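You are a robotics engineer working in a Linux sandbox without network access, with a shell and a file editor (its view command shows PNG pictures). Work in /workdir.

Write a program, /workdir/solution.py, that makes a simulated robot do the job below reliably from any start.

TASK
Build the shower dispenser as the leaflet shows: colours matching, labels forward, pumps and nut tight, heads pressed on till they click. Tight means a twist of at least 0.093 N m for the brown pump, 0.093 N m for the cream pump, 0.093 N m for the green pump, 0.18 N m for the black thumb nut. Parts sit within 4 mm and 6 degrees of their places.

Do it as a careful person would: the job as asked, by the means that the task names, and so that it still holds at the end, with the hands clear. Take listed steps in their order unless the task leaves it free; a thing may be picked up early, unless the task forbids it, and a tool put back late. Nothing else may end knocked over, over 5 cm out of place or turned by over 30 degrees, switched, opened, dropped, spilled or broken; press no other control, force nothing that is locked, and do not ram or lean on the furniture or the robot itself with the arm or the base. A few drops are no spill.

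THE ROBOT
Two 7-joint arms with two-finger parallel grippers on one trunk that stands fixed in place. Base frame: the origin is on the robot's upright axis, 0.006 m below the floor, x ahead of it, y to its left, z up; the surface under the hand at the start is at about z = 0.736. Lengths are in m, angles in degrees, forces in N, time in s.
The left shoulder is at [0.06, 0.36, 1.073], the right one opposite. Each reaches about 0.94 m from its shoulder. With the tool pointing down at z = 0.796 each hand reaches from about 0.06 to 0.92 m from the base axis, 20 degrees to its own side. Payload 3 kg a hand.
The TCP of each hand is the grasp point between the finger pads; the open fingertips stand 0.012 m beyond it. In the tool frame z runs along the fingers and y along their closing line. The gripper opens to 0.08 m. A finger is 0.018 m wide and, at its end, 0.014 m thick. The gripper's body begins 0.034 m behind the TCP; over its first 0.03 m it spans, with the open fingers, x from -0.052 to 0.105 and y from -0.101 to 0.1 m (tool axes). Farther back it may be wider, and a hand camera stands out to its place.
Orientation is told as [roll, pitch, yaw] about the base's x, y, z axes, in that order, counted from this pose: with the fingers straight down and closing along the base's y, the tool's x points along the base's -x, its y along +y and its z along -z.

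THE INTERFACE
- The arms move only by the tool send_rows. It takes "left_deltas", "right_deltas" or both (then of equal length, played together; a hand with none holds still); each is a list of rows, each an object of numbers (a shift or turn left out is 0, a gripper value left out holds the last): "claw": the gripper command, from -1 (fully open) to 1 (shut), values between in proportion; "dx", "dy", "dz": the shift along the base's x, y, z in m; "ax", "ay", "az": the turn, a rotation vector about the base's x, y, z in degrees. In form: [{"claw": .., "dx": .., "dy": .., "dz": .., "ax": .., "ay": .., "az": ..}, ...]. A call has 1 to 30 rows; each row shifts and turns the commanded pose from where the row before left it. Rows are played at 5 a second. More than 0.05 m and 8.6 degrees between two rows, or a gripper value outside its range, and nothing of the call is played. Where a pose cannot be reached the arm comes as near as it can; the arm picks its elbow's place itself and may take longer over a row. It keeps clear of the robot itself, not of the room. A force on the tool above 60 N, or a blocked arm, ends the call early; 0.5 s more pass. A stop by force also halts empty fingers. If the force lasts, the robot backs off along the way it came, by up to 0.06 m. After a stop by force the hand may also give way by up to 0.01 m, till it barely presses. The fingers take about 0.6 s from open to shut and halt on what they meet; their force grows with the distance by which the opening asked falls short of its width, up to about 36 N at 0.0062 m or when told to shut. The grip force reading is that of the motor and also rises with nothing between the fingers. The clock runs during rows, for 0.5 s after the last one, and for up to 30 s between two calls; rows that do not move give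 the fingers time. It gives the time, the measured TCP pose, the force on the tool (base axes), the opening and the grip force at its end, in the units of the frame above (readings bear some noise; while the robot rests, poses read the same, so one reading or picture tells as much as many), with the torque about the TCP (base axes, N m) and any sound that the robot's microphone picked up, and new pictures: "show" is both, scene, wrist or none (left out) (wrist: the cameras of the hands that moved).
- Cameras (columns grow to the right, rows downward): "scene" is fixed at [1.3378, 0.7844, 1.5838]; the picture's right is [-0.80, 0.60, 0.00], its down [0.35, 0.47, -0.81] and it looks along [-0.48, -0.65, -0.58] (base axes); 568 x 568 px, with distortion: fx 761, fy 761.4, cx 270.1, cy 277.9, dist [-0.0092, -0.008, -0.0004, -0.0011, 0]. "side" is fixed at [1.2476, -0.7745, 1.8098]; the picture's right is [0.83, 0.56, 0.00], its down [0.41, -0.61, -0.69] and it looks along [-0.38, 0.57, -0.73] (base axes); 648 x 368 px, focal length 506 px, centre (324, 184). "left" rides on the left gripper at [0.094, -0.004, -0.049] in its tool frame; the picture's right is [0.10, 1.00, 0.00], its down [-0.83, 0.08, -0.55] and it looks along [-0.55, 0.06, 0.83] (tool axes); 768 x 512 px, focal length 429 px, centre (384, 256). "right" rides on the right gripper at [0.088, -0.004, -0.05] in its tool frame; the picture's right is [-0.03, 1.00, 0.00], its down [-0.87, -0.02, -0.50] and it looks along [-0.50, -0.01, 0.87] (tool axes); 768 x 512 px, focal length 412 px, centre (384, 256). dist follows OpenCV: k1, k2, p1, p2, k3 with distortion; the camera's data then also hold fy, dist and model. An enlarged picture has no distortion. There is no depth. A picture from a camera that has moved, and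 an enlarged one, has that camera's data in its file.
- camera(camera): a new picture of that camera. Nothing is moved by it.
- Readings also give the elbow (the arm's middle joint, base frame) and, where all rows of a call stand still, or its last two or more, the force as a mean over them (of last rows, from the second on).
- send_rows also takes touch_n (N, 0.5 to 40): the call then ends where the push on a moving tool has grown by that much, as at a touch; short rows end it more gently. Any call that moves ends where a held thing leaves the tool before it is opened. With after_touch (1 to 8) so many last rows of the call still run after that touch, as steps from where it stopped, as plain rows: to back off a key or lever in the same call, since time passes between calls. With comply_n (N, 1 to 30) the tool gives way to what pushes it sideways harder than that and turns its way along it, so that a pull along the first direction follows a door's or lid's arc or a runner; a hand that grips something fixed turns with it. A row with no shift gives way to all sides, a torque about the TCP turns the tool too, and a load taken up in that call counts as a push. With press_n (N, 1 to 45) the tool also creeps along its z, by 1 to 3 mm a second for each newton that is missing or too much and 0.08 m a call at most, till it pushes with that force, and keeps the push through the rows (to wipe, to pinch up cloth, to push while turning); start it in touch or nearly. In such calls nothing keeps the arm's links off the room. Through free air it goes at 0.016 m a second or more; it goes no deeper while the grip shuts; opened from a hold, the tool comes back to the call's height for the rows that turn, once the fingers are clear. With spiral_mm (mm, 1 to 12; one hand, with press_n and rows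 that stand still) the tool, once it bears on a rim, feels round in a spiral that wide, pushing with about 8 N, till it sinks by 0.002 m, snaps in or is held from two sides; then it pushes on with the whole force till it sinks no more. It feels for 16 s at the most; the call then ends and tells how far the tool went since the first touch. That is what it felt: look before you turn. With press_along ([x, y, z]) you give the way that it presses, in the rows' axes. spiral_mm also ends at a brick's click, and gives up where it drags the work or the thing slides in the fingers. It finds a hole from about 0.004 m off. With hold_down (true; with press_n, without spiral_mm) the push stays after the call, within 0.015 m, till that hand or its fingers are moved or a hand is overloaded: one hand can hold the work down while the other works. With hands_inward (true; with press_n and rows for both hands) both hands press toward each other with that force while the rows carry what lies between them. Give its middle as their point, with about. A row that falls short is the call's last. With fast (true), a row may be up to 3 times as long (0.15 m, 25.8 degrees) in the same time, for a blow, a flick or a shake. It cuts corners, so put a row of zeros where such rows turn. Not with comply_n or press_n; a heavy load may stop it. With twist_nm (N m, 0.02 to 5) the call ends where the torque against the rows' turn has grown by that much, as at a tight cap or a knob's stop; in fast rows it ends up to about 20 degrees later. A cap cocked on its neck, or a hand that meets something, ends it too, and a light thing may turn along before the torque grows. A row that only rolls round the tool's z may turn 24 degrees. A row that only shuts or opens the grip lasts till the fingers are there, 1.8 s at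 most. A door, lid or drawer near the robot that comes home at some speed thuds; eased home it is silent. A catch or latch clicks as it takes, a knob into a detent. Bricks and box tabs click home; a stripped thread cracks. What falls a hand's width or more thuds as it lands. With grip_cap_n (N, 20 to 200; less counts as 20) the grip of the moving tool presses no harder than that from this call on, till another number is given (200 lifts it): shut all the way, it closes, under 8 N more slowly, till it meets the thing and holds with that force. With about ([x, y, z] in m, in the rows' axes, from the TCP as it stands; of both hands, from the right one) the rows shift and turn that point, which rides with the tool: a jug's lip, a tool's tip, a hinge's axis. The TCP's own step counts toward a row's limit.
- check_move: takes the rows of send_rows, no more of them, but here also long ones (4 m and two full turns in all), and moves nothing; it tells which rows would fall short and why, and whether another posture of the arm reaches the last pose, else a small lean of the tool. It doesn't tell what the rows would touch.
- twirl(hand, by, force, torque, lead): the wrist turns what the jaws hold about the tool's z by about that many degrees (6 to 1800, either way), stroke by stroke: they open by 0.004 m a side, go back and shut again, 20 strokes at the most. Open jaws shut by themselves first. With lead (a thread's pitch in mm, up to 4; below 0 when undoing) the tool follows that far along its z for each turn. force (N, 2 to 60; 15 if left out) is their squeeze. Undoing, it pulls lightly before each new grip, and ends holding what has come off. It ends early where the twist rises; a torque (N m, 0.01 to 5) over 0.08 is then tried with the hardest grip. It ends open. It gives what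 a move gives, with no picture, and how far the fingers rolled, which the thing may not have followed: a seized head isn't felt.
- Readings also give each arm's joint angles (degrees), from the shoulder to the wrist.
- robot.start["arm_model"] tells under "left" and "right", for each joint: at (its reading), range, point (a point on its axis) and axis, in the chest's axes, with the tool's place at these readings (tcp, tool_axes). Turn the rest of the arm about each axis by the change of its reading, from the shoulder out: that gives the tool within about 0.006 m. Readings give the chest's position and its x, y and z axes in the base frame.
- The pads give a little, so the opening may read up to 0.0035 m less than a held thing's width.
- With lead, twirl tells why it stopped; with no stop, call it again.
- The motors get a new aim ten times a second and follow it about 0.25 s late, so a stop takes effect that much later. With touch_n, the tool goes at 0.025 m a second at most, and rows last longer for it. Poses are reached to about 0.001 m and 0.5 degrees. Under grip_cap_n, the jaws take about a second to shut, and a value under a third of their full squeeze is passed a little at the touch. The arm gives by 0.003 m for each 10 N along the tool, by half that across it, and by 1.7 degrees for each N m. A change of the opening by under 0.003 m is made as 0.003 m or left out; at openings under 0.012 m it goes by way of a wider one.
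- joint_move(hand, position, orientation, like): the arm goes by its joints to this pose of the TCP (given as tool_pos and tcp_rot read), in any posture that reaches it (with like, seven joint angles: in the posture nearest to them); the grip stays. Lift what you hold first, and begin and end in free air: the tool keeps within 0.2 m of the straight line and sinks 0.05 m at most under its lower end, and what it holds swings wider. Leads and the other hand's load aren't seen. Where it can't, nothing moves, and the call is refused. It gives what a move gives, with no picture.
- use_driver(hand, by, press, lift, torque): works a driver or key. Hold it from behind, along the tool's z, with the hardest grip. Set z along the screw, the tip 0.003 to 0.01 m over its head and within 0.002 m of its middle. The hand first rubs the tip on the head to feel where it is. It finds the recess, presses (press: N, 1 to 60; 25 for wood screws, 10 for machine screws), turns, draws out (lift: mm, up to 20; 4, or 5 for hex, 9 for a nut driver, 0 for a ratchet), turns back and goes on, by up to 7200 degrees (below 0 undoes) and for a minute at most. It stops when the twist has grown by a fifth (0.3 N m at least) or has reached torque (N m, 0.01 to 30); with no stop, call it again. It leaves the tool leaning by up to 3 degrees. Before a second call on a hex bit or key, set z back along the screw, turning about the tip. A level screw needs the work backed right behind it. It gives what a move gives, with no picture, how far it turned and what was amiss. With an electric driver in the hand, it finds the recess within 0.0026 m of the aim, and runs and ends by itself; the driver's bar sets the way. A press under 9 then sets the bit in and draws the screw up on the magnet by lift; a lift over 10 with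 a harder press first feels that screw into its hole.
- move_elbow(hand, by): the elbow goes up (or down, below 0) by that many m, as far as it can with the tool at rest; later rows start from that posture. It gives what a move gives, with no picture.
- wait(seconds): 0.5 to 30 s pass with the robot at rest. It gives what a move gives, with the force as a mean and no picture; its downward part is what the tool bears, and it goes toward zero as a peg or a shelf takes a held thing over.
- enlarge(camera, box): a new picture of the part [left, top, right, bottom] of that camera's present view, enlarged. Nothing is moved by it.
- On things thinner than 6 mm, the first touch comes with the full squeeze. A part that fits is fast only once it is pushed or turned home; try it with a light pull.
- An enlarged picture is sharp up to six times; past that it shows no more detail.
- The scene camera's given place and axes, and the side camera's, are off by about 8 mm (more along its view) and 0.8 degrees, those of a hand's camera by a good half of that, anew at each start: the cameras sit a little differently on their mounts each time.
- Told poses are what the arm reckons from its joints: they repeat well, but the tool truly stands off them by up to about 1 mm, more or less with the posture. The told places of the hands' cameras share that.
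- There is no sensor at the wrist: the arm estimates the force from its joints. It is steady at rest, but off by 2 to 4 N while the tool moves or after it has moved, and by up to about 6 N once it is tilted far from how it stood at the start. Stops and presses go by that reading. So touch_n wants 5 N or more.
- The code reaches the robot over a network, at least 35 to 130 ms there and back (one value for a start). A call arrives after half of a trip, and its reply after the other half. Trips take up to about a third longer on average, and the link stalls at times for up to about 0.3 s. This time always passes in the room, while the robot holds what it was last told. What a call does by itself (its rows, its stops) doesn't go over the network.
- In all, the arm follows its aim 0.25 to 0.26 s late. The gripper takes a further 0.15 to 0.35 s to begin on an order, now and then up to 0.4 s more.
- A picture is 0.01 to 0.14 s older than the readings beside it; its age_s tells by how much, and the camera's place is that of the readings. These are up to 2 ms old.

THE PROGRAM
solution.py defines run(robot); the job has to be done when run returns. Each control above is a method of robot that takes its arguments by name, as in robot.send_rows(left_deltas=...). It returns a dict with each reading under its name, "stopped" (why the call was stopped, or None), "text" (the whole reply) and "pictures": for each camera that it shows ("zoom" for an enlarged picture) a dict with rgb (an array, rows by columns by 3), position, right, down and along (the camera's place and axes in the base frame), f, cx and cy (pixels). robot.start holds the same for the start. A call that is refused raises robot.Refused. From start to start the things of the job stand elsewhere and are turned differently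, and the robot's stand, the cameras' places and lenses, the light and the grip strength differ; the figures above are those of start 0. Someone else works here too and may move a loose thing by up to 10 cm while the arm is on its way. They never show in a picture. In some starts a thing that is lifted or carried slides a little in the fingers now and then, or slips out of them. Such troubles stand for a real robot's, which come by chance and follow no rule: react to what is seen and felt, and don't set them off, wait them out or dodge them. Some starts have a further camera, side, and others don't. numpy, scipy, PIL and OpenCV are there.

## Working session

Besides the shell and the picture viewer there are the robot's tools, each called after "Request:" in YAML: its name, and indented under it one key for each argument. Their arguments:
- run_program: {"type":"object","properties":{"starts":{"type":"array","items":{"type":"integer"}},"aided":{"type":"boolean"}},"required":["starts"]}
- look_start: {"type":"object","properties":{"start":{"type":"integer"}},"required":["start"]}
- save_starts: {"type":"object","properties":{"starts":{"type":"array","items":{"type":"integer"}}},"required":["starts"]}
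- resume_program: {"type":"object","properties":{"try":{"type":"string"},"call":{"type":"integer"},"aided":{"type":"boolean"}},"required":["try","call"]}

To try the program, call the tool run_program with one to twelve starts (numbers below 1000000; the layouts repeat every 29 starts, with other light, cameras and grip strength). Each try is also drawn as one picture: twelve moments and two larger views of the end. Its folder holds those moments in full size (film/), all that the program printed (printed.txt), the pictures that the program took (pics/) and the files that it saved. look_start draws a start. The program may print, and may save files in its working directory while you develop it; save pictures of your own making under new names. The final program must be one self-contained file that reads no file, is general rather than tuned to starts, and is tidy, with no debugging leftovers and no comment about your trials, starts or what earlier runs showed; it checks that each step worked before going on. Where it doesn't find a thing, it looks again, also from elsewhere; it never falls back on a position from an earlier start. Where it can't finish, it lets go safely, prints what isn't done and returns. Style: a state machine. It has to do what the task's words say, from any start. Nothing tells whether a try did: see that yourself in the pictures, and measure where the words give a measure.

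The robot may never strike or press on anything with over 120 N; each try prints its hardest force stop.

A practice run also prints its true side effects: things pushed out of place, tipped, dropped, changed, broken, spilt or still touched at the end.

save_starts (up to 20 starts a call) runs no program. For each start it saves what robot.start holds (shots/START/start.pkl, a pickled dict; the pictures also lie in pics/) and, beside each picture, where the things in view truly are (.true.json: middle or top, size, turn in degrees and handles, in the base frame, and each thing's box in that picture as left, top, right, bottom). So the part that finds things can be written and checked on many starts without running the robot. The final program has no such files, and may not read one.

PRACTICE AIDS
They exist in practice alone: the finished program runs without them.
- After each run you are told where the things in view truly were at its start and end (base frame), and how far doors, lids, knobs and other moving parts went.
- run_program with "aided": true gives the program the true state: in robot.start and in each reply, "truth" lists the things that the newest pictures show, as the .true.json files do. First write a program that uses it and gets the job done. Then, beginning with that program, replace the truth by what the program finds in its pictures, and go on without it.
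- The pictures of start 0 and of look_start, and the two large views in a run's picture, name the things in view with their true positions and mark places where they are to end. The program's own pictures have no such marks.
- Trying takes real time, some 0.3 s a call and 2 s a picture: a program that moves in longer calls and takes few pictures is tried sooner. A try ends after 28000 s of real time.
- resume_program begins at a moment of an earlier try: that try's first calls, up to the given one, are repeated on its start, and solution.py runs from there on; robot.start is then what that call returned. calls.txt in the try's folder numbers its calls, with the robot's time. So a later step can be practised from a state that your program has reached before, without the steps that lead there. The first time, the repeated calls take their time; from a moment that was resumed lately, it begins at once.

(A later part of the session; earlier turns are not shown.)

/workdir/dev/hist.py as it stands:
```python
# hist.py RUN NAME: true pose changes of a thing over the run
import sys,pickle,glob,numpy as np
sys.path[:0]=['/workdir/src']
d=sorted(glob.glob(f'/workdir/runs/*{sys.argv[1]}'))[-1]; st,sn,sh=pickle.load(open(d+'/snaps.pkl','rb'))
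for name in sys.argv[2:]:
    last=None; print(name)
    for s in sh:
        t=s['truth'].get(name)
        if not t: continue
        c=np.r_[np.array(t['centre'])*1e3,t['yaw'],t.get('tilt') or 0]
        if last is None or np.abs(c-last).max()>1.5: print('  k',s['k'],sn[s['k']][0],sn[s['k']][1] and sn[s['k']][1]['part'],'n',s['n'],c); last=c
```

Request:
run_program:
  starts: [1038,1039,1040,1041,1042,1043,1031,1051]
  aided: true

```text
start 1038: the program ran to its end; ended at 1694 s after 758 calls; force stops 0; side effects: none; picture: runs/048_start1038/film.png
truly, at the start (base frame, m): brown dispenser bottle middle [0.749, 0.209, 0.792], turned -145.0 degrees; cream dispenser bottle middle [0.725, 0.425, 0.774], turned -92.0 degrees; green dispenser bottle middle [0.754, 0.3, 0.792], turned -172.0 degrees; lock plate middle [0.593, 0.222, 0.754], turned 156.0 degrees; brown pump middle [0.6, -0.052, 0.76], turned 100.0 degrees; cream pump middle [0.787, -0.049, 0.76], turned 81.0 degrees; green pump middle [0.676, -0.263, 0.76], turned 114.0 degrees; black thumb nut middle [0.516, -0.189, 0.754], turned -125.0 degrees; brown pump head middle [0.502, -0.085, 0.747], turned -16.0 degrees; cream pump head middle [0.541, -0.016, 0.755], turned 150.0 degrees; green pump head middle [0.632, -0.196, 0.755], turned 62.0 degrees; dispenser holder middle [0.705, 0.038, 0.806], turned -97.0 degrees; dispenser work board middle [0.676, 0.041, 0.777], turned -97.0 degrees
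truly, at the end (base frame, m): brown dispenser bottle middle [0.702, 0.1, 0.799], turned -98.0 degrees; cream dispenser bottle middle [0.695, 0.039, 0.799], turned -99.0 degrees; green dispenser bottle middle [0.687, -0.023, 0.799], turned -100.0 degrees; lock plate middle [0.713, 0.036, 0.859], turned -98.0 degrees; brown pump middle [0.702, 0.1, 0.822], turned 111.0 degrees; cream pump middle [0.695, 0.039, 0.822], turned -63.0 degrees; green pump middle [0.687, -0.023, 0.822], turned 112.0 degrees; black thumb nut middle [0.741, 0.033, 0.861], turned 47.0 degrees; brown pump head middle [0.689, 0.101, 0.877], turned -97.0 degrees; cream pump head middle [0.682, 0.04, 0.877], turned -97.0 degrees; green pump head middle [0.674, -0.021, 0.877], turned -98.0 degrees
Trouble: the green head slipped out of the fingers
Trouble: the green head slipped out of the fingers
Trouble: the brown head slipped out of the fingers
The dispenser is built.
END t=1694 real 2703

start 1039: the program ran to its end; ended at 1920 s after 808 calls; force stops 0; side effects: none; picture: runs/048_start1039/film.png
truly, at the start (base frame, m): brown dispenser bottle middle [0.727, -0.141, 0.789], turned 110.0 degrees; cream dispenser bottle middle [0.826, -0.279, 0.781], turned 2.0 degrees; green dispenser bottle middle [0.67, -0.094, 0.789], turned -124.0 degrees; lock plate middle [0.85, -0.121, 0.752], turned -161.0 degrees; brown pump middle [0.738, 0.262, 0.759], turned 79.0 degrees; cream pump middle [0.627, 0.004, 0.75], turned 7.0 degrees; green pump middle [0.542, 0.342, 0.759], turned -158.0 degrees; black thumb nut middle [0.76, 0.381, 0.751], turned -100.0 degrees; brown pump head middle [0.621, 0.085, 0.753], turned -104.0 degrees; cream pump head middle [0.687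, 0.371, 0.753], turned -39.0 degrees; green pump head middle [0.829, 0.22, 0.753], turned -148.0 degrees; shower dispenser leaflet middle [0.465, 0.029, 0.862], turned 104.0 degrees; dispenser holder middle [0.717, 0.09, 0.803], turned 104.0 degrees; dispenser work board middle [0.746, 0.097, 0.774], turned 104.0 degrees
truly, at the end (base frame, m): brown dispenser bottle middle [0.739, 0.032, 0.797], turned 103.0 degrees; cream dispenser bottle middle [0.726, 0.092, 0.797], turned 102.0 degrees; green dispenser bottle middle [0.712, 0.151, 0.797], turned 102.0 degrees; lock plate middle [0.708, 0.087, 0.855], turned 103.0 degrees; brown pump middle [0.739, 0.032, 0.819], turned -74.0 degrees; cream pump middle [0.726, 0.092, 0.819], turned -65.0 degrees; green pump middle [0.712, 0.151, 0.819], turned -31.0 degrees; black thumb nut middle [0.681, 0.081, 0.858], turned 144.0 degrees; brown pump head middle [0.752, 0.035, 0.873], turned 103.0 degrees; cream pump head middle [0.738, 0.095, 0.873], turned 103.0 degrees; green pump head middle [0.725, 0.154, 0.873], turned 104.0 degrees
Trouble: the steel plate slipped out of the fingers
The dispenser is built.
END t=1920 real 2991

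start 1040: the program ran to its end; ended at 1675 s after 733 calls; force stops 0; side effects: none; picture: runs/048_start1040/film.png
truly, at the start (base frame, m): brown dispenser bottle middle [0.87, 0.263, 0.762], turned -16.0 degrees; cream dispenser bottle middle [0.697, 0.32, 0.795], turned 149.0 degrees; green dispenser bottle middle [0.752, 0.142, 0.795], turned -72.0 degrees; lock plate middle [0.584, 0.146, 0.756], turned 17.0 degrees; brown pump middle [0.644, -0.286, 0.763], turned -77.0 degrees; cream pump middle [0.818, -0.056, 0.754], turned 138.0 degrees; green pump middle [0.689, -0.26, 0.763], turned 99.0 degrees; black thumb nut middle [0.551, -0.284, 0.755], turned 71.0 degrees; brown pump head middle [0.581, -0.048, 0.757], turned -100.0 degrees; cream pump head middle [0.646, -0.211, 0.757], turned -104.0 degrees; green pump head middle [0.534, -0.117, 0.757], turned -73.0 degrees; dispenser holder middle [0.695, -0.028, 0.809], turned -88.0 degrees; dispenser work board middle [0.664, -0.029, 0.779], turned -88.0 degrees
truly, at the end (base frame, m): brown dispenser bottle middle [0.684, 0.037, 0.803], turned -89.0 degrees; cream dispenser bottle middle [0.686, -0.028, 0.803], turned -89.0 degrees; green dispenser bottle middle [0.687, -0.091, 0.803], turned -89.0 degrees; lock plate middle [0.705, -0.028, 0.864], turned -90.0 degrees; brown pump middle [0.684, 0.037, 0.826], turned -31.0 degrees; cream pump middle [0.686, -0.028, 0.826], turned 166.0 degrees; green pump middle [0.687, -0.091, 0.826], turned -149.0 degrees; black thumb nut middle [0.734, -0.027, 0.867], turned 124.0 degrees; brown pump head middle [0.671, 0.037, 0.883], turned -90.0 degrees; cream pump head middle [0.672, -0.028, 0.883], turned -89.0 degrees;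 green pump head middle [0.674, -0.092, 0.883], turned -88.0 degrees
Trouble: the fingers did not get the cream pump
The dispenser is built.
END t=1675 real 2729

start 1041: the program ran to its end; ended at 1613 s after 778 calls; force stops 0; side effects: none; picture: runs/048_start1041/film.png
truly, at the start (base frame, m): brown dispenser bottle middle [0.501, -0.549, 0.775], turned 131.0 degrees; cream dispenser bottle middle [0.387, -0.653, 0.767], turned 26.0 degrees; green dispenser bottle middle [0.549, -0.371, 0.775], turned 19.0 degrees; lock plate middle [0.85, -0.444, 0.735], turned 14.0 degrees; brown pump middle [0.793, -0.236, 0.745], turned 45.0 degrees; cream pump middle [0.577, -0.287, 0.745], turned 87.0 degrees; green pump middle [0.64, -0.023, 0.745], turned 28.0 degrees; black thumb nut middle [0.911, -0.195, 0.729], turned 125.0 degrees; brown pump head middle [0.599, -0.075, 0.731], turned -15.0 degrees; cream pump head middle [0.784, -0.074, 0.739], turned 118.0 degrees; green pump head middle [0.615, -0.123, 0.739], turned 135.0 degrees; shower dispenser leaflet middle [0.383, -0.332, 0.847], turned 72.0 degrees; dispenser holder middle [0.656, -0.329, 0.789], turned 75.0 degrees; dispenser work board middle [0.685, -0.337, 0.76], turned 75.0 degrees
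truly, at the end (base frame, m): brown dispenser bottle middle [0.651, -0.391, 0.783], turned 73.0 degrees; cream dispenser bottle middle [0.667, -0.332, 0.783], turned 73.0 degrees; green dispenser bottle middle [0.683, -0.272, 0.783], turned 75.0 degrees; lock plate middle [0.65, -0.328, 0.842], turned 75.0 degrees; brown pump middle [0.651, -0.391, 0.806], turned 8.0 degrees; cream pump middle [0.667, -0.332, 0.806], turned 113.0 degrees; green pump middle [0.683, -0.272, 0.806], turned 10.0 degrees; black thumb nut middle [0.623, -0.32, 0.844], turned -94.0 degrees; brown pump head middle [0.664, -0.394, 0.859], turned 74.0 degrees; cream pump head middle [0.68, -0.335, 0.859], turned 75.0 degrees; green pump head middle [0.695, -0.276, 0.859], turned 75.0 degrees
Trouble: the brown pump does not go into its place
The dispenser is built.
END t=1613 real 2581

start 1042: the program ran to its end; ended at 1447 s after 620 calls; force stops 0; side effects: none; picture: runs/048_start1042/film.png
truly, at the start (base frame, m): brown dispenser bottle middle [0.594, -0.248, 0.782], turned 109.0 degrees; cream dispenser bottle middle [0.694, -0.364, 0.782], turned -171.0 degrees; green dispenser bottle middle [0.659, -0.188, 0.782], turned -156.0 degrees; lock plate middle [0.849, -0.263, 0.742], turned 45.0 degrees; brown pump middle [0.51, 0.257, 0.739], turned -146.0 degrees; cream pump middle [0.54, -0.026, 0.739], turned -139.0 degrees; green pump middle [0.598, 0.288, 0.795], turned -7.0 degrees; black thumb nut middle [0.766, 0.298, 0.741], turned 108.0 degrees; brown pump head middle [0.777, 0.076, 0.743], turned 149.0 degrees; cream pump head middle [0.708, 0.231, 0.743], turned -105.0 degrees; green pump head middle [0.663, 0.164, 0.743], turned -124.0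 degrees; shower dispenser leaflet middle [0.407, -0.077, 0.849], turned 93.0 degrees; dispenser holder middle [0.67, -0.023, 0.797], turned 94.0 degrees; dispenser work board middle [0.702, -0.022, 0.765], turned 94.0 degrees
truly, at the end (base frame, m): brown dispenser bottle middle [0.686, -0.088, 0.79], turned 92.0 degrees; cream dispenser bottle middle [0.681, -0.023, 0.79], turned 92.0 degrees; green dispenser bottle middle [0.678, 0.042, 0.79], turned 92.0 degrees; lock plate middle [0.662, -0.025, 0.852], turned 93.0 degrees; brown pump middle [0.686, -0.088, 0.814], turned 6.0 degrees; cream pump middle [0.681, -0.023, 0.814], turned 50.0 degrees; green pump middle [0.678, 0.042, 0.814], turned -29.0 degrees; black thumb nut middle [0.632, -0.026, 0.855], turned -179.0 degrees; brown pump head middle [0.699, -0.088, 0.871], turned 93.0 degrees; cream pump head middle [0.695, -0.022, 0.871], turned 93.0 degrees; green pump head middle [0.692, 0.043, 0.871], turned 93.0 degrees
The dispenser is built.
END t=1447 real 2244

start 1043: the program ran to its end; ended at 1810 s after 831 calls; force stops 0; side effects: none; picture: runs/048_start1043/film.png
truly, at the start (base frame, m): brown dispenser bottle middle [0.641, -0.174, 0.786], turned -52.0 degrees; cream dispenser bottle middle [0.523, -0.285, 0.777], turned 54.0 degrees; green dispenser bottle middle [0.638, -0.255, 0.786], turned -67.0 degrees; lock plate middle [0.845, -0.228, 0.748], turned 122.0 degrees; brown pump middle [0.769, 0.056, 0.755], turned 144.0 degrees; cream pump middle [0.646, 0.111, 0.755], turned 50.0 degrees; green pump middle [0.665, 0.196, 0.755], turned -104.0 degrees; black thumb nut middle [0.758, 0.179, 0.748], turned 142.0 degrees; brown pump head middle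 [0.56, 0.117, 0.75], turned -11.0 degrees; cream pump head middle [0.709, 0.29, 0.75], turned -162.0 degrees; green pump head middle [0.555, 0.237, 0.75], turned -126.0 degrees; shower dispenser leaflet middle [0.419, -0.026, 0.862], turned 87.0 degrees; dispenser holder middle [0.667, -0.027, 0.8], turned 92.0 degrees; dispenser work board middle [0.696, -0.026, 0.77], turned 92.0 degrees
truly, at the end (base frame, m): brown dispenser bottle middle [0.679, -0.088, 0.793], turned 91.0 degrees; cream dispenser bottle middle [0.677, -0.027, 0.793], turned 91.0 degrees; green dispenser bottle middle [0.675, 0.034, 0.793], turned 92.0 degrees; lock plate middle [0.659, -0.027, 0.852], turned 93.0 degrees; brown pump middle [0.679, -0.088, 0.816], turned -154.0 degrees; cream pump middle [0.677, -0.027, 0.816], turned 67.0 degrees; green pump middle [0.675, 0.034, 0.816], turned 121.0 degrees; black thumb nut middle [0.631, -0.029, 0.854], turned 19.0 degrees; brown pump head middle [0.692, -0.087, 0.869], turned 92.0 degrees; cream pump head middle [0.69, -0.026, 0.869], turned 92.0 degrees; green pump head middle [0.688, 0.035, 0.869], turned 93.0 degrees
The dispenser is built.
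END t=1810 real 2801

start 1031: the program ran to its end; ended at 1142 s after 490 calls; force stops 0; side effects: none; picture: runs/048_start1031/film.png
truly, at the start (base frame, m): brown dispenser bottle middle [0.537, -0.483, 0.786], turned -93.0 degrees; cream dispenser bottle middle [0.398, -0.45, 0.777], turned 59.0 degrees; green dispenser bottle middle [0.505, -0.417, 0.786], turned -91.0 degrees; lock plate middle [0.678, -0.446, 0.748], turned 77.0 degrees; brown pump middle [0.82, -0.166, 0.747], turned 25.0 degrees; cream pump middle [0.556, -0.127, 0.754], turned 18.0 degrees; green pump middle [0.543, 0.131, 0.746], turned -46.0 degrees; black thumb nut middle [0.874, -0.078, 0.74], turned 139.0 degrees; brown pump head middle [0.553, 0.014, 0.743], turned -23.0 degrees; cream pump head middle [0.661, -0.081, 0.75], turned 120.0 degrees; green pump head middle [0.679, 0.02, 0.75], turned 147.0 degrees; dispenser holder middle [0.63, -0.231, 0.8], turned 79.0 degrees; shower dispenser leaflet middle [0.371, -0.173, 0.861], turned 80.0 degrees; dispenser work board middle [0.659, -0.237, 0.771], turned 79.0 degrees
truly, at the end (base frame, m): brown dispenser bottle middle [0.63, -0.293, 0.793], turned 79.0 degrees; cream dispenser bottle middle [0.641, -0.234, 0.793], turned 76.0 degrees; green dispenser bottle middle [0.653, -0.174, 0.793], turned 76.0 degrees; lock plate middle [0.623, -0.23, 0.852], turned 79.0 degrees; brown pump middle [0.63, -0.293, 0.816], turned -107.0 degrees; cream pump middle [0.641, -0.234, 0.816], turned -43.0 degrees; green pump middle [0.653, -0.174, 0.816], turned -58.0 degrees; black thumb nut middle [0.96, -0.046, 0.74], turned 136.0 degrees; brown pump head middle [0.552, 0.014, 0.743], turned -23.0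 degrees; cream pump head middle [0.753, -0.288, 0.75], turned 89.0 degrees; green pump head middle [0.679, 0.02, 0.75], turned 147.0 degrees
Trouble: the black nut is not where it was
Trouble: there is no clear way to move the black nut
Trouble: the steel plate slipped out of the fingers
Trouble: there is no clear way to move the black nut
Trouble: there is no clear way to move the black nut
Trouble: there is no clear way to move the black nut
Not done: black nut, brown head, cream head, green head
END t=1142 real 1842

start 1051: the program ran to its end; ended at 1903 s after 855 calls; force stops 0; side effects: none; picture: runs/048_start1051/film.png
truly, at the start (base frame, m): brown dispenser bottle middle [0.608, -0.099, 0.775], turned -77.0 degrees; cream dispenser bottle middle [0.718, -0.485, 0.767], turned 111.0 degrees; green dispenser bottle middle [0.719, -0.326, 0.775], turned 97.0 degrees; lock plate middle [0.881, -0.173, 0.737], turned 72.0 degrees; brown pump middle [0.525, 0.177, 0.734], turned -133.0 degrees; cream pump middle [0.7, -0.223, 0.743], turned -94.0 degrees; green pump middle [0.64, 0.208, 0.743], turned -72.0 degrees; black thumb nut middle [0.826, 0.135, 0.737], turned -83.0 degrees; brown pump head middle [0.724, 0.214, 0.739], turned 178.0 degrees; cream pump head middle [0.823, 0.023, 0.739], turned -63.0 degrees; green pump head middle [0.673, 0.086, 0.739], turned -166.0 degrees; shower dispenser leaflet middle [0.471, -0.159, 0.849], turned 101.0 degrees; dispenser holder middle [0.71, -0.079, 0.789], turned 101.0 degrees; dispenser work board middle [0.739, -0.074, 0.76], turned 101.0 degrees
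truly, at the end (base frame, m): brown dispenser bottle middle [0.734, -0.138, 0.782], turned 101.0 degrees; cream dispenser bottle middle [0.721, -0.079, 0.782], turned 101.0 degrees; green dispenser bottle middle [0.71, -0.017, 0.782], turned 100.0 degrees; lock plate middle [0.704, -0.082, 0.842], turned 101.0 degrees; brown pump middle [0.734, -0.138, 0.805], turned -137.0 degrees; cream pump middle [0.721, -0.079, 0.805], turned 155.0 degrees; green pump middle [0.71, -0.017, 0.805], turned 138.0 degrees; black thumb nut middle [0.675, -0.087, 0.844], turned 122.0 degrees; brown pump head middle [0.746, -0.135, 0.86], turned 102.0 degrees; cream pump head middle [0.734, -0.076, 0.86], turned 101.0 degrees; green pump head middle [0.723, -0.015, 0.86], turned 101.0 degrees
The dispenser is built.
END t=1903 real 2891
```

```bash
cd /workdir; python tools/lg.py 048_start1031 1 14; python dev/hist.py 048_start1031 "black thumb nut"; sed -n 1,262p src/f_plan.py
```

```text
2 INSPE bnu tilt 0.0/0 err [0.2 1.9 0.3] yaw -48.2
4 PLAN bnu spot right lean 30 w 22.8 cost 2.5 [-2. 3. 18.]
5 APPRO bnu tilt 0.0/0 err [-86.8 -30.7 0.3] yaw -45.2 cpu 0
5 Trouble: the black nut is not where it was
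8 INSPE bnu tilt 0.0/0 err [0.3 2.8 0.3] yaw -119.6
10 INSPE bnu tilt 0.0/0 err [-0.3 2.2 0.3] yaw -114.9
13 CONTR bnu cpu 36
13 Trouble: there is no clear way to move the black nut
black thumb nut
  k 0 survey None n 8 [874. -78. 740. 139.   0.]
  k 5 approach ('nut', 'black') n 49 [960. -46. 740. 136.   0.]
from e_arm import *
# ---------------------------------------------------------------- planning

ANY_LEAN = np.arange(-170, 181, 10)
LEAST_GAP, GRAZE = 0.6 * MM, -3 * MM  # the gap that a move leaves, and the overlap that is risked as a last resort
RAKE_OPENING, STEP_IN = 8 * MM, np.array([0.04 * Z])
EASING = 0.037  # how far the leaflet or the board's end is slid where it is in the way
# How high over its seat a part starts its way down, and how far the tool may lean from its axis then.
RISE = {"bottle": 0.055, "pump": 0.085, "plate": 0.045, "nut": 0.032, "head": 0.036}
SEAT_LEAN = {"bottle": 25, "pump": 100, "plate": 22, "nut": 7, "head": 13}


def hold(point, width, cost, closings=ALL_ROUND, leans=ANY_LEAN, backs=(3,), rolls=(0,), cants=(0,)):
    """Ways to take a part at a point (mm, degrees). The tool is turned round the part's axis, canted towards one
    finger, leant round its closing line, rolled round its own axis, and kept so far back."""
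    closing, lean, back, roll, cant = np.array(list(itertools.product(closings, leans, backs, rolls, cants)), float).T
    poses = turn(Z, closing) @ turn(X, cant) @ turn(Y, lean) @ pose(TOOL_DOWN) @ turn(Z, roll)
    return np.array(point), poses @ shift(np.outer(-back * MM, Z)), width, cost + 0.03 * np.abs(back - backs[0])


HOLDS = {
    "bottle": [hold((0, 0, MOUTH), 21.6, 0, leans=(0, -10, 10, -20, 20), backs=(2, 4)),
               hold((0, 0, SHOULDER), 45, 0.5, SQUARE, np.arange(-30, 31, 10), (-8, 0)),
               *(hold((0, 0, z), 45, cost, SQUARE, np.arange(-130, 131, 10), (4, 14, 22))
                 for z, cost in ((25, 1), (42, 0.7), (60, 0.7)))],
    "pump": [hold((0, 0, COLLAR / 2), 29.7, 0, backs=(2, 5)),
             hold((0, 0, 13), 29.7, 0.3, leans=np.arange(-50, 51, 10), backs=[5]),
             *(hold((0, 0, COLLAR / 2), width, cost, leans=(-90, 90), backs=[back], rolls=(-roll, roll))
               for roll, width, back, cost in ((90, COLLAR, 20, 1.5), (70, 24.5, 20, 2.5), (50, 29, 20, 2.5),
                                               (20, 33, 9, 1.5))),
             *(hold((0, 0, z), width, cost) for z, width, cost in
               ((29, 13.1, 1.2), (37, 6.3, 1.2), (42, 6.3, 1.5), (-12, 11.3, 0.8), (-16, 11.3, 1.2),
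                (-38, 3.8, 2), (-50, 3.8, 2.3), (-62, 3.8, 2.6)))],
    "plate": [*(hold((x, LIP_Y, LIP), 2, (x / 55) ** 2, (0, 180), np.arange(-40, 41, 5), (0, 1, 2, 3))
                for x in (0, -31, 31, -55, 55)),
              *(hold((x, LIP_Y, LIP), 2, SLIDING_ONLY, (0, 180), np.arange(-45, 46, 5), (2, 6), cants=(0, -15, 15))
                for x in (-85, 85))],
    "nut": [hold((0, 0, 9.6), 23.2, 0, backs=(4, 6)), hold((0, 0, 13), 23.2, 0.3, backs=(4, 6)),
            hold((0, 0, 13), 23.2, 1.2, leans=np.arange(-50, 51, 5), backs=[10]),
            hold((0, 0, 6.5), 23.2, 0.6, leans=np.arange(130, 231, 10), backs=(5, 7, 9))],
    "head": [*(hold((0, 0, z), 24.1, cost, backs=(5, 2, 7)) for z, cost in ((HEAD / 2, 0), (14, 0.3), (3, 0.6))),
             hold((0, 0, 14), 24.1, 1.2, leans=np.arange(-50, 51, 5), backs=[10]),
             hold((0, 0, HEAD / 2), 28, 2, backs=[7], cants=(-22, 22)),
             hold((0, 0, HEAD / 2), 29, 3.5, backs=(5, 9), cants=(-45, 45, -68, 68)),
             hold((0, -25, 14), 6.3, 1.5, (90, 270), backs=(2, 5)),
             hold((0, -13.5, 10), 51, 1.2, (0, 180, -12, 12, 168, 192), backs=(3, 7), cants=(0, -22, 22))],
}


@dataclass
class Grips:
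    """Poses of the tool in a part's own frame, each with its width and cost."""
    poses: np.ndarray
    widths: np.ndarray
    costs: np.ndarray

    def __getitem__(self, index):
        return Grips(self.poses[index], self.widths[index], self.costs[index])

    @property
    def leans(self):
        return angle(self.poses[..., :3, 2], -Z)


@dataclass
class Move:
    """One way to take a part and set it down. entry is the tool's pose in the part's frame before the fingers shut.
    The ways are offsets of the tool from where it grips or lets go."""
    hand: Hand
    grip: Grips
    cost: float
    pick_posture: np.ndarray
    entry: np.ndarray = None
    opening: float = 0.0
    way_in: np.ndarray = None
    way_out: np.ndarray = None
    purpose: str = None
    goal: np.ndarray = None
    way_down: np.ndarray = None
    way_back: np.ndarray = None
    place_posture: np.ndarray = None


@cache
def grips_of(kind, shape, scale):
    found = [(shift(point * scale) @ poses, np.full(len(poses), width * scale), costs)
             for point, poses, width, costs in HOLDS[kind]]
    grips = Grips(*map(np.concatenate, zip(*found)))
    return grips[tool_room(grips.poses, grips.widths + 2 * MM, Obstacles(shape.skin)) > LEAST_GAP]


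@cache
def rakes(depth):
    """Tool poses for pushing along x: the lowest so many metres of the fingers are just behind and above the origin."""
    leans = np.concatenate([turn(Y, np.arange(-48, 49, 12)), turn(X, (-24, -12, 12, 24))])
    turns = (turn(Z, SQUARE)[:, None] @ leans @ pose(TOOL_DOWN)).reshape(-1, 4, 4)
    fingers = np.vstack(pads(RAKE_OPENING))
    x, y, z = np.moveaxis(apply(turns, fingers[:, :3]) + np.outer(fingers[:, 3], X - Z), -1, 0)
    low = z < z.min(1, keepdims=True) + depth
    return shift(-np.c_[x.max(1, where=low, initial=-1), y.mean(1, where=low), z.min(1)]) @ turns


def way_room(tools, widths, ways, obstacles):
    """The least gap that the gripper leaves on a way from each pose."""
    room, widths = np.full(len(tools), Obstacles.FAR), np.broadcast_to(widths, len(tools))
    for offset in along(ways):
        hopeful = room > LEAST_GAP
        moved = (shift(offset) @ tools)[hopeful]
        room[hopeful] = np.minimum(room[hopeful], tool_room(moved, widths[hopeful], obstacles))
    return room


def ways_back(tools, widths, obstacles):
    """For each pose, a clear way between it and free air for the open gripper, and the gap on that way."""
    back = -tools[:, :3, 2]
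    ways, room = np.zeros((len(tools), 1, 3)), np.zeros(len(tools))
    for direction in (back, back * 0 + Z, unit(back * [1, 1, 0.15])):
        todo = room <= LEAST_GAP
        ways[todo, 0] = 0.05 * direction[todo]
        room[todo] = way_room(tools[todo], np.broadcast_to(widths, len(tools))[todo], ways[todo], obstacles)
    return ways, room


def tightness(room):
    return np.where(room > LEAST_GAP, 1.5 * np.exp(-room / (2.5 * MM)), np.inf)


def stroke(hands, tools, costs, opening, way, obstacles):
    """The cheapest move that sets the tool down at one of these poses and takes it along a way; or None."""
    keep = np.flatnonzero(way_room(tools, opening, np.vstack([way, way[-1] + STEP_IN]), obstacles) > 1.5 * MM)
    keep, moves = keep[np.argsort(costs[keep])[:100]], []
    for hand in hands:
        above, strain = hand.reach_along(tools[keep], [STEP_IN, way], obstacles)
        moves += [Move(hand, None, cost, posture, tool, opening, STEP_IN, way)
                  for tool, cost, posture in zip(tools[keep], costs[keep] + strain, above) if cost < np.inf]
    return min(moves, key=lambda move: move.cost, default=None)


class Planner:
    """Finds a hand, a grip and clear ways to bring one part nearer to its seat."""

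    def __init__(self, scene, hands, part, place=None, others=None, hasty=False):
        self.scene, self.hands, self.part = scene, hands, part
        self.others = others or scene.obstacles(without=[part])
        self.holder = next((hand for hand in hands if hand.load is part and place is None), None)
        self.builder = min(hands, key=lambda hand: norm(hand.chain.points[0] - scene.seat(part)[:3, 3]))
        self.place, self.hasty = part.pose if place is None else place, hasty
        if part.round and 20 < tilt(self.place) < 160 and not self.holder:
            self.place = frame(self.place[:3, 2], Z, self.place[:3, 3])

    def supposing(self, place):
        """A planner that tries only the plain ways of taking the part, from another place."""
        return Planner(self.scene, self.hands, self.part, place, self.others, hasty=True)

    # -- taking the part

    @cached_property
    def everything(self):
        return Obstacles(np.vstack([self.others.points, apply(self.place, self.part.shape.skin)]), self.scene.ground)

    def gaps_along(self, place, way):
        skin = apply(place, self.part.shape.rough_skin)
        return self.scene.clearance(skin + along(way, 0.006)[:, None], [self.part])

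    def exits(self):
        """Ways on which the part itself comes free."""
        if tilt(self.place) < 25 and self.place[2, 3] > self.scene.ground(self.place[:3, 3]) + 5 * MM \
                and self.scene.holds(self.place[:3, 3]):
            return [np.outer([0.01, RISE[self.part.kind]], unit(self.place[:3, 2] + Z))]
        ways = [np.array([0.01 * Z, 0.06 * Z])]
        if self.hasty:
            return ways
        ways += [np.array([0.01 * (Z + side), 0.05 * (Z + side)]) for side in 0.6 * compass(ALL_ROUND[::3])]
        ways += [np.array([0.004 * Z + 0.002 * side, 0.02 * Z + length * side])
                 for length in (0.06, 0.12) for side in compass(ALL_ROUND[::2])]
        exits = []
        for way in ways:
            gaps = self.gaps_along(self.place, np.vstack([way, way[-1] + 0.06 * Z]))
            if gaps.min() > min(gaps[0], 0) - 0.5 * MM and gaps[-3:].min() > 5 * MM and gaps[5:].min() > MM:
                exits.append((norm(way[-1, :2]) - 8 * gaps.mean(), way))
        return [way for _, way in sorted(exits, key=lambda item: item[0])[:12]]

    @cached_property
    def picks(self):
        """The first halves of all moves, the cheapest first."""
        if self.holder:
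            grip = Grips(inverse(self.holder.hold), self.holder.width + 2 * MM, self.holder.grip.costs)
            return [Move(self.holder, grip, 0.0, self.holder.posture)]
        grips = grips_of(self.part.kind, self.part.shape, self.scene.unit)
        grips = grips[grips.costs < (1 if self.hasty else SLIDING_ONLY)]
        grips = grips[angle((self.place @ grips.poses)[:, :3, 2], -Z) < 72]
        grips = grips[tool_room(self.place @ grips.poses, grips.widths + 5 * MM, self.others) > LEAST_GAP]
        tools, count = self.place @ grips.poses, len(grips.costs)
        costs, openings, ways_in = np.full(count, np.inf), np.zeros(count), np.zeros((count, 1, 3))
        for spare, extra in ((0.012, 0), (0.005, 0.8)):
            todo = np.isinf(costs)
            openings[todo] = grips.widths[todo] + spare
            ways_in[todo], room = ways_back(tools[todo], openings[todo], self.everything)
            costs[todo] = tightness(room) + extra
        ways_out, squeeze = np.zeros((count, 2, 3)), np.full(count, np.inf)
        for rank, way in enumerate(self.exits()):
            todo = np.flatnonzero(np.isfinite(costs) & (squeeze > 0.1 + 0.03 * rank))
            cost = tightness(way_room(tools[todo], grips.widths[todo], way, self.others)) + 0.03 * rank
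            better = cost < squeeze[todo]
            ways_out[todo[better]], squeeze[todo[better]] = way, cost[better]
        costs = np.maximum(costs, squeeze) + grips.costs + self.scene.dread(tools)
        costs += (angle(tools[:, :3, 2], -Z) / 70) ** 2
        keep, picks = np.flatnonzero(np.isfinite(costs)), []
        for hand in self.hands:
            above, strain = hand.reach_along(tools[keep], [ways_in[keep], ways_out[keep]], self.others)
            picks += [Move(hand, grips[k], cost, posture, grips.poses[k], openings[k], ways_in[k], ways_out[k])
                      for k, cost, posture in zip(keep, costs[keep] + strain, above) if cost < np.inf]
        return sorted(picks, key=lambda pick: pick.cost)

    @property
    def pick_cost(self):
        return self.picks[0].cost if self.picks else np.inf

    # -- setting it down

    def cheapest(self, purpose, goals, goal_costs, rise, dislike):
        """The cheapest move to any of the goals and that goal's number. dislike(grip) adds to a grip's cost."""
        leans = angle(goals[:, 2, :3], -np.reshape([pick.grip.poses[:3, 2] for pick in self.picks], (-1, 1, 3)))
        totals = np.add.outer([pick.cost + dislike(pick.grip) for pick in self.picks], goal_costs)
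        totals += np.where(leans < 102, (leans / 90) ** 2, np.inf)
        bounds, any_spin = totals.min(1, initial=np.inf), self.part.round and (tilt(goals) < 45).all()
        best, least, tried, way_down = (None, None), np.inf, set(), np.array([rise * Z])
        for number in np.argsort(bounds, kind="stable"):
            if bounds[number] + 0.2 + 0.03 * len(tried) >= least or len(tried) > (120 if self.hasty else 300):
                break
            pick, total = self.picks[number], totals[number]
            hand, grip = pick.hand, pick.grip
            key = (hand.name, *(grip.poses[2] if any_spin else grip.poses[:3]).round(2).ravel())
            if key in tried:
                continue
            tried.add(key)
            tools = goals @ grip.poses
            keep = np.flatnonzero(hand.near(tools) & (total < least))
            keep = keep[tool_room(tools[keep], grip.widths + 8 * MM, self.others) > LEAST_GAP]
            keep = keep[np.argsort(total[keep])[:80]]
            ways, room = ways_back(tools[keep], grip.widths + 8 * MM, self.others)
            room = np.minimum(room, way_room(tools[keep], grip.widths, way_down, self.others))
            keep, ways, room = (values[room > LEAST_GAP] for values in (keep, ways, room))
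            above, strain = hand.reach_along(tools[keep], [way_down, ways], self.others)
            total = total[keep] + tightness(room) + strain + self.scene.dread(tools[keep])
            total += 0.08 * np.abs(above - pick.pick_posture).max(1, initial=0)
            if total.min(initial=np.inf) < least:
                k, least = total.argmin(), total.min()
                best = replace(pick, cost=least, purpose=purpose, goal=goals[keep[k]], way_down=way_down,
                               way_back=ways[k], place_posture=above[k]), keep[k]
        return best

    def leading_on(self, purpose, goals, rests, costs, rise, sequel, dislike=lambda grip: 0):
        """A cheap move to one of the goals, such that sequel() finds a next move from where the part then rests."""
        for _ in range(2 if self.hasty else 5):
            move, k = self.cheapest(purpose, goals, costs, rise, dislike)
            if not move or sequel(self.supposing(rests[k])):
                return move
            steps = difference(rests, rests[k])
            alike = (norm(steps[:, 3:]) < 0.8) | (self.part.round and tilt(rests[k]) < 20)
            costs = costs + np.where(alike & (norm(steps[:, :3]) < 0.04), np.inf, 0.3 * alike)
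        return None
```

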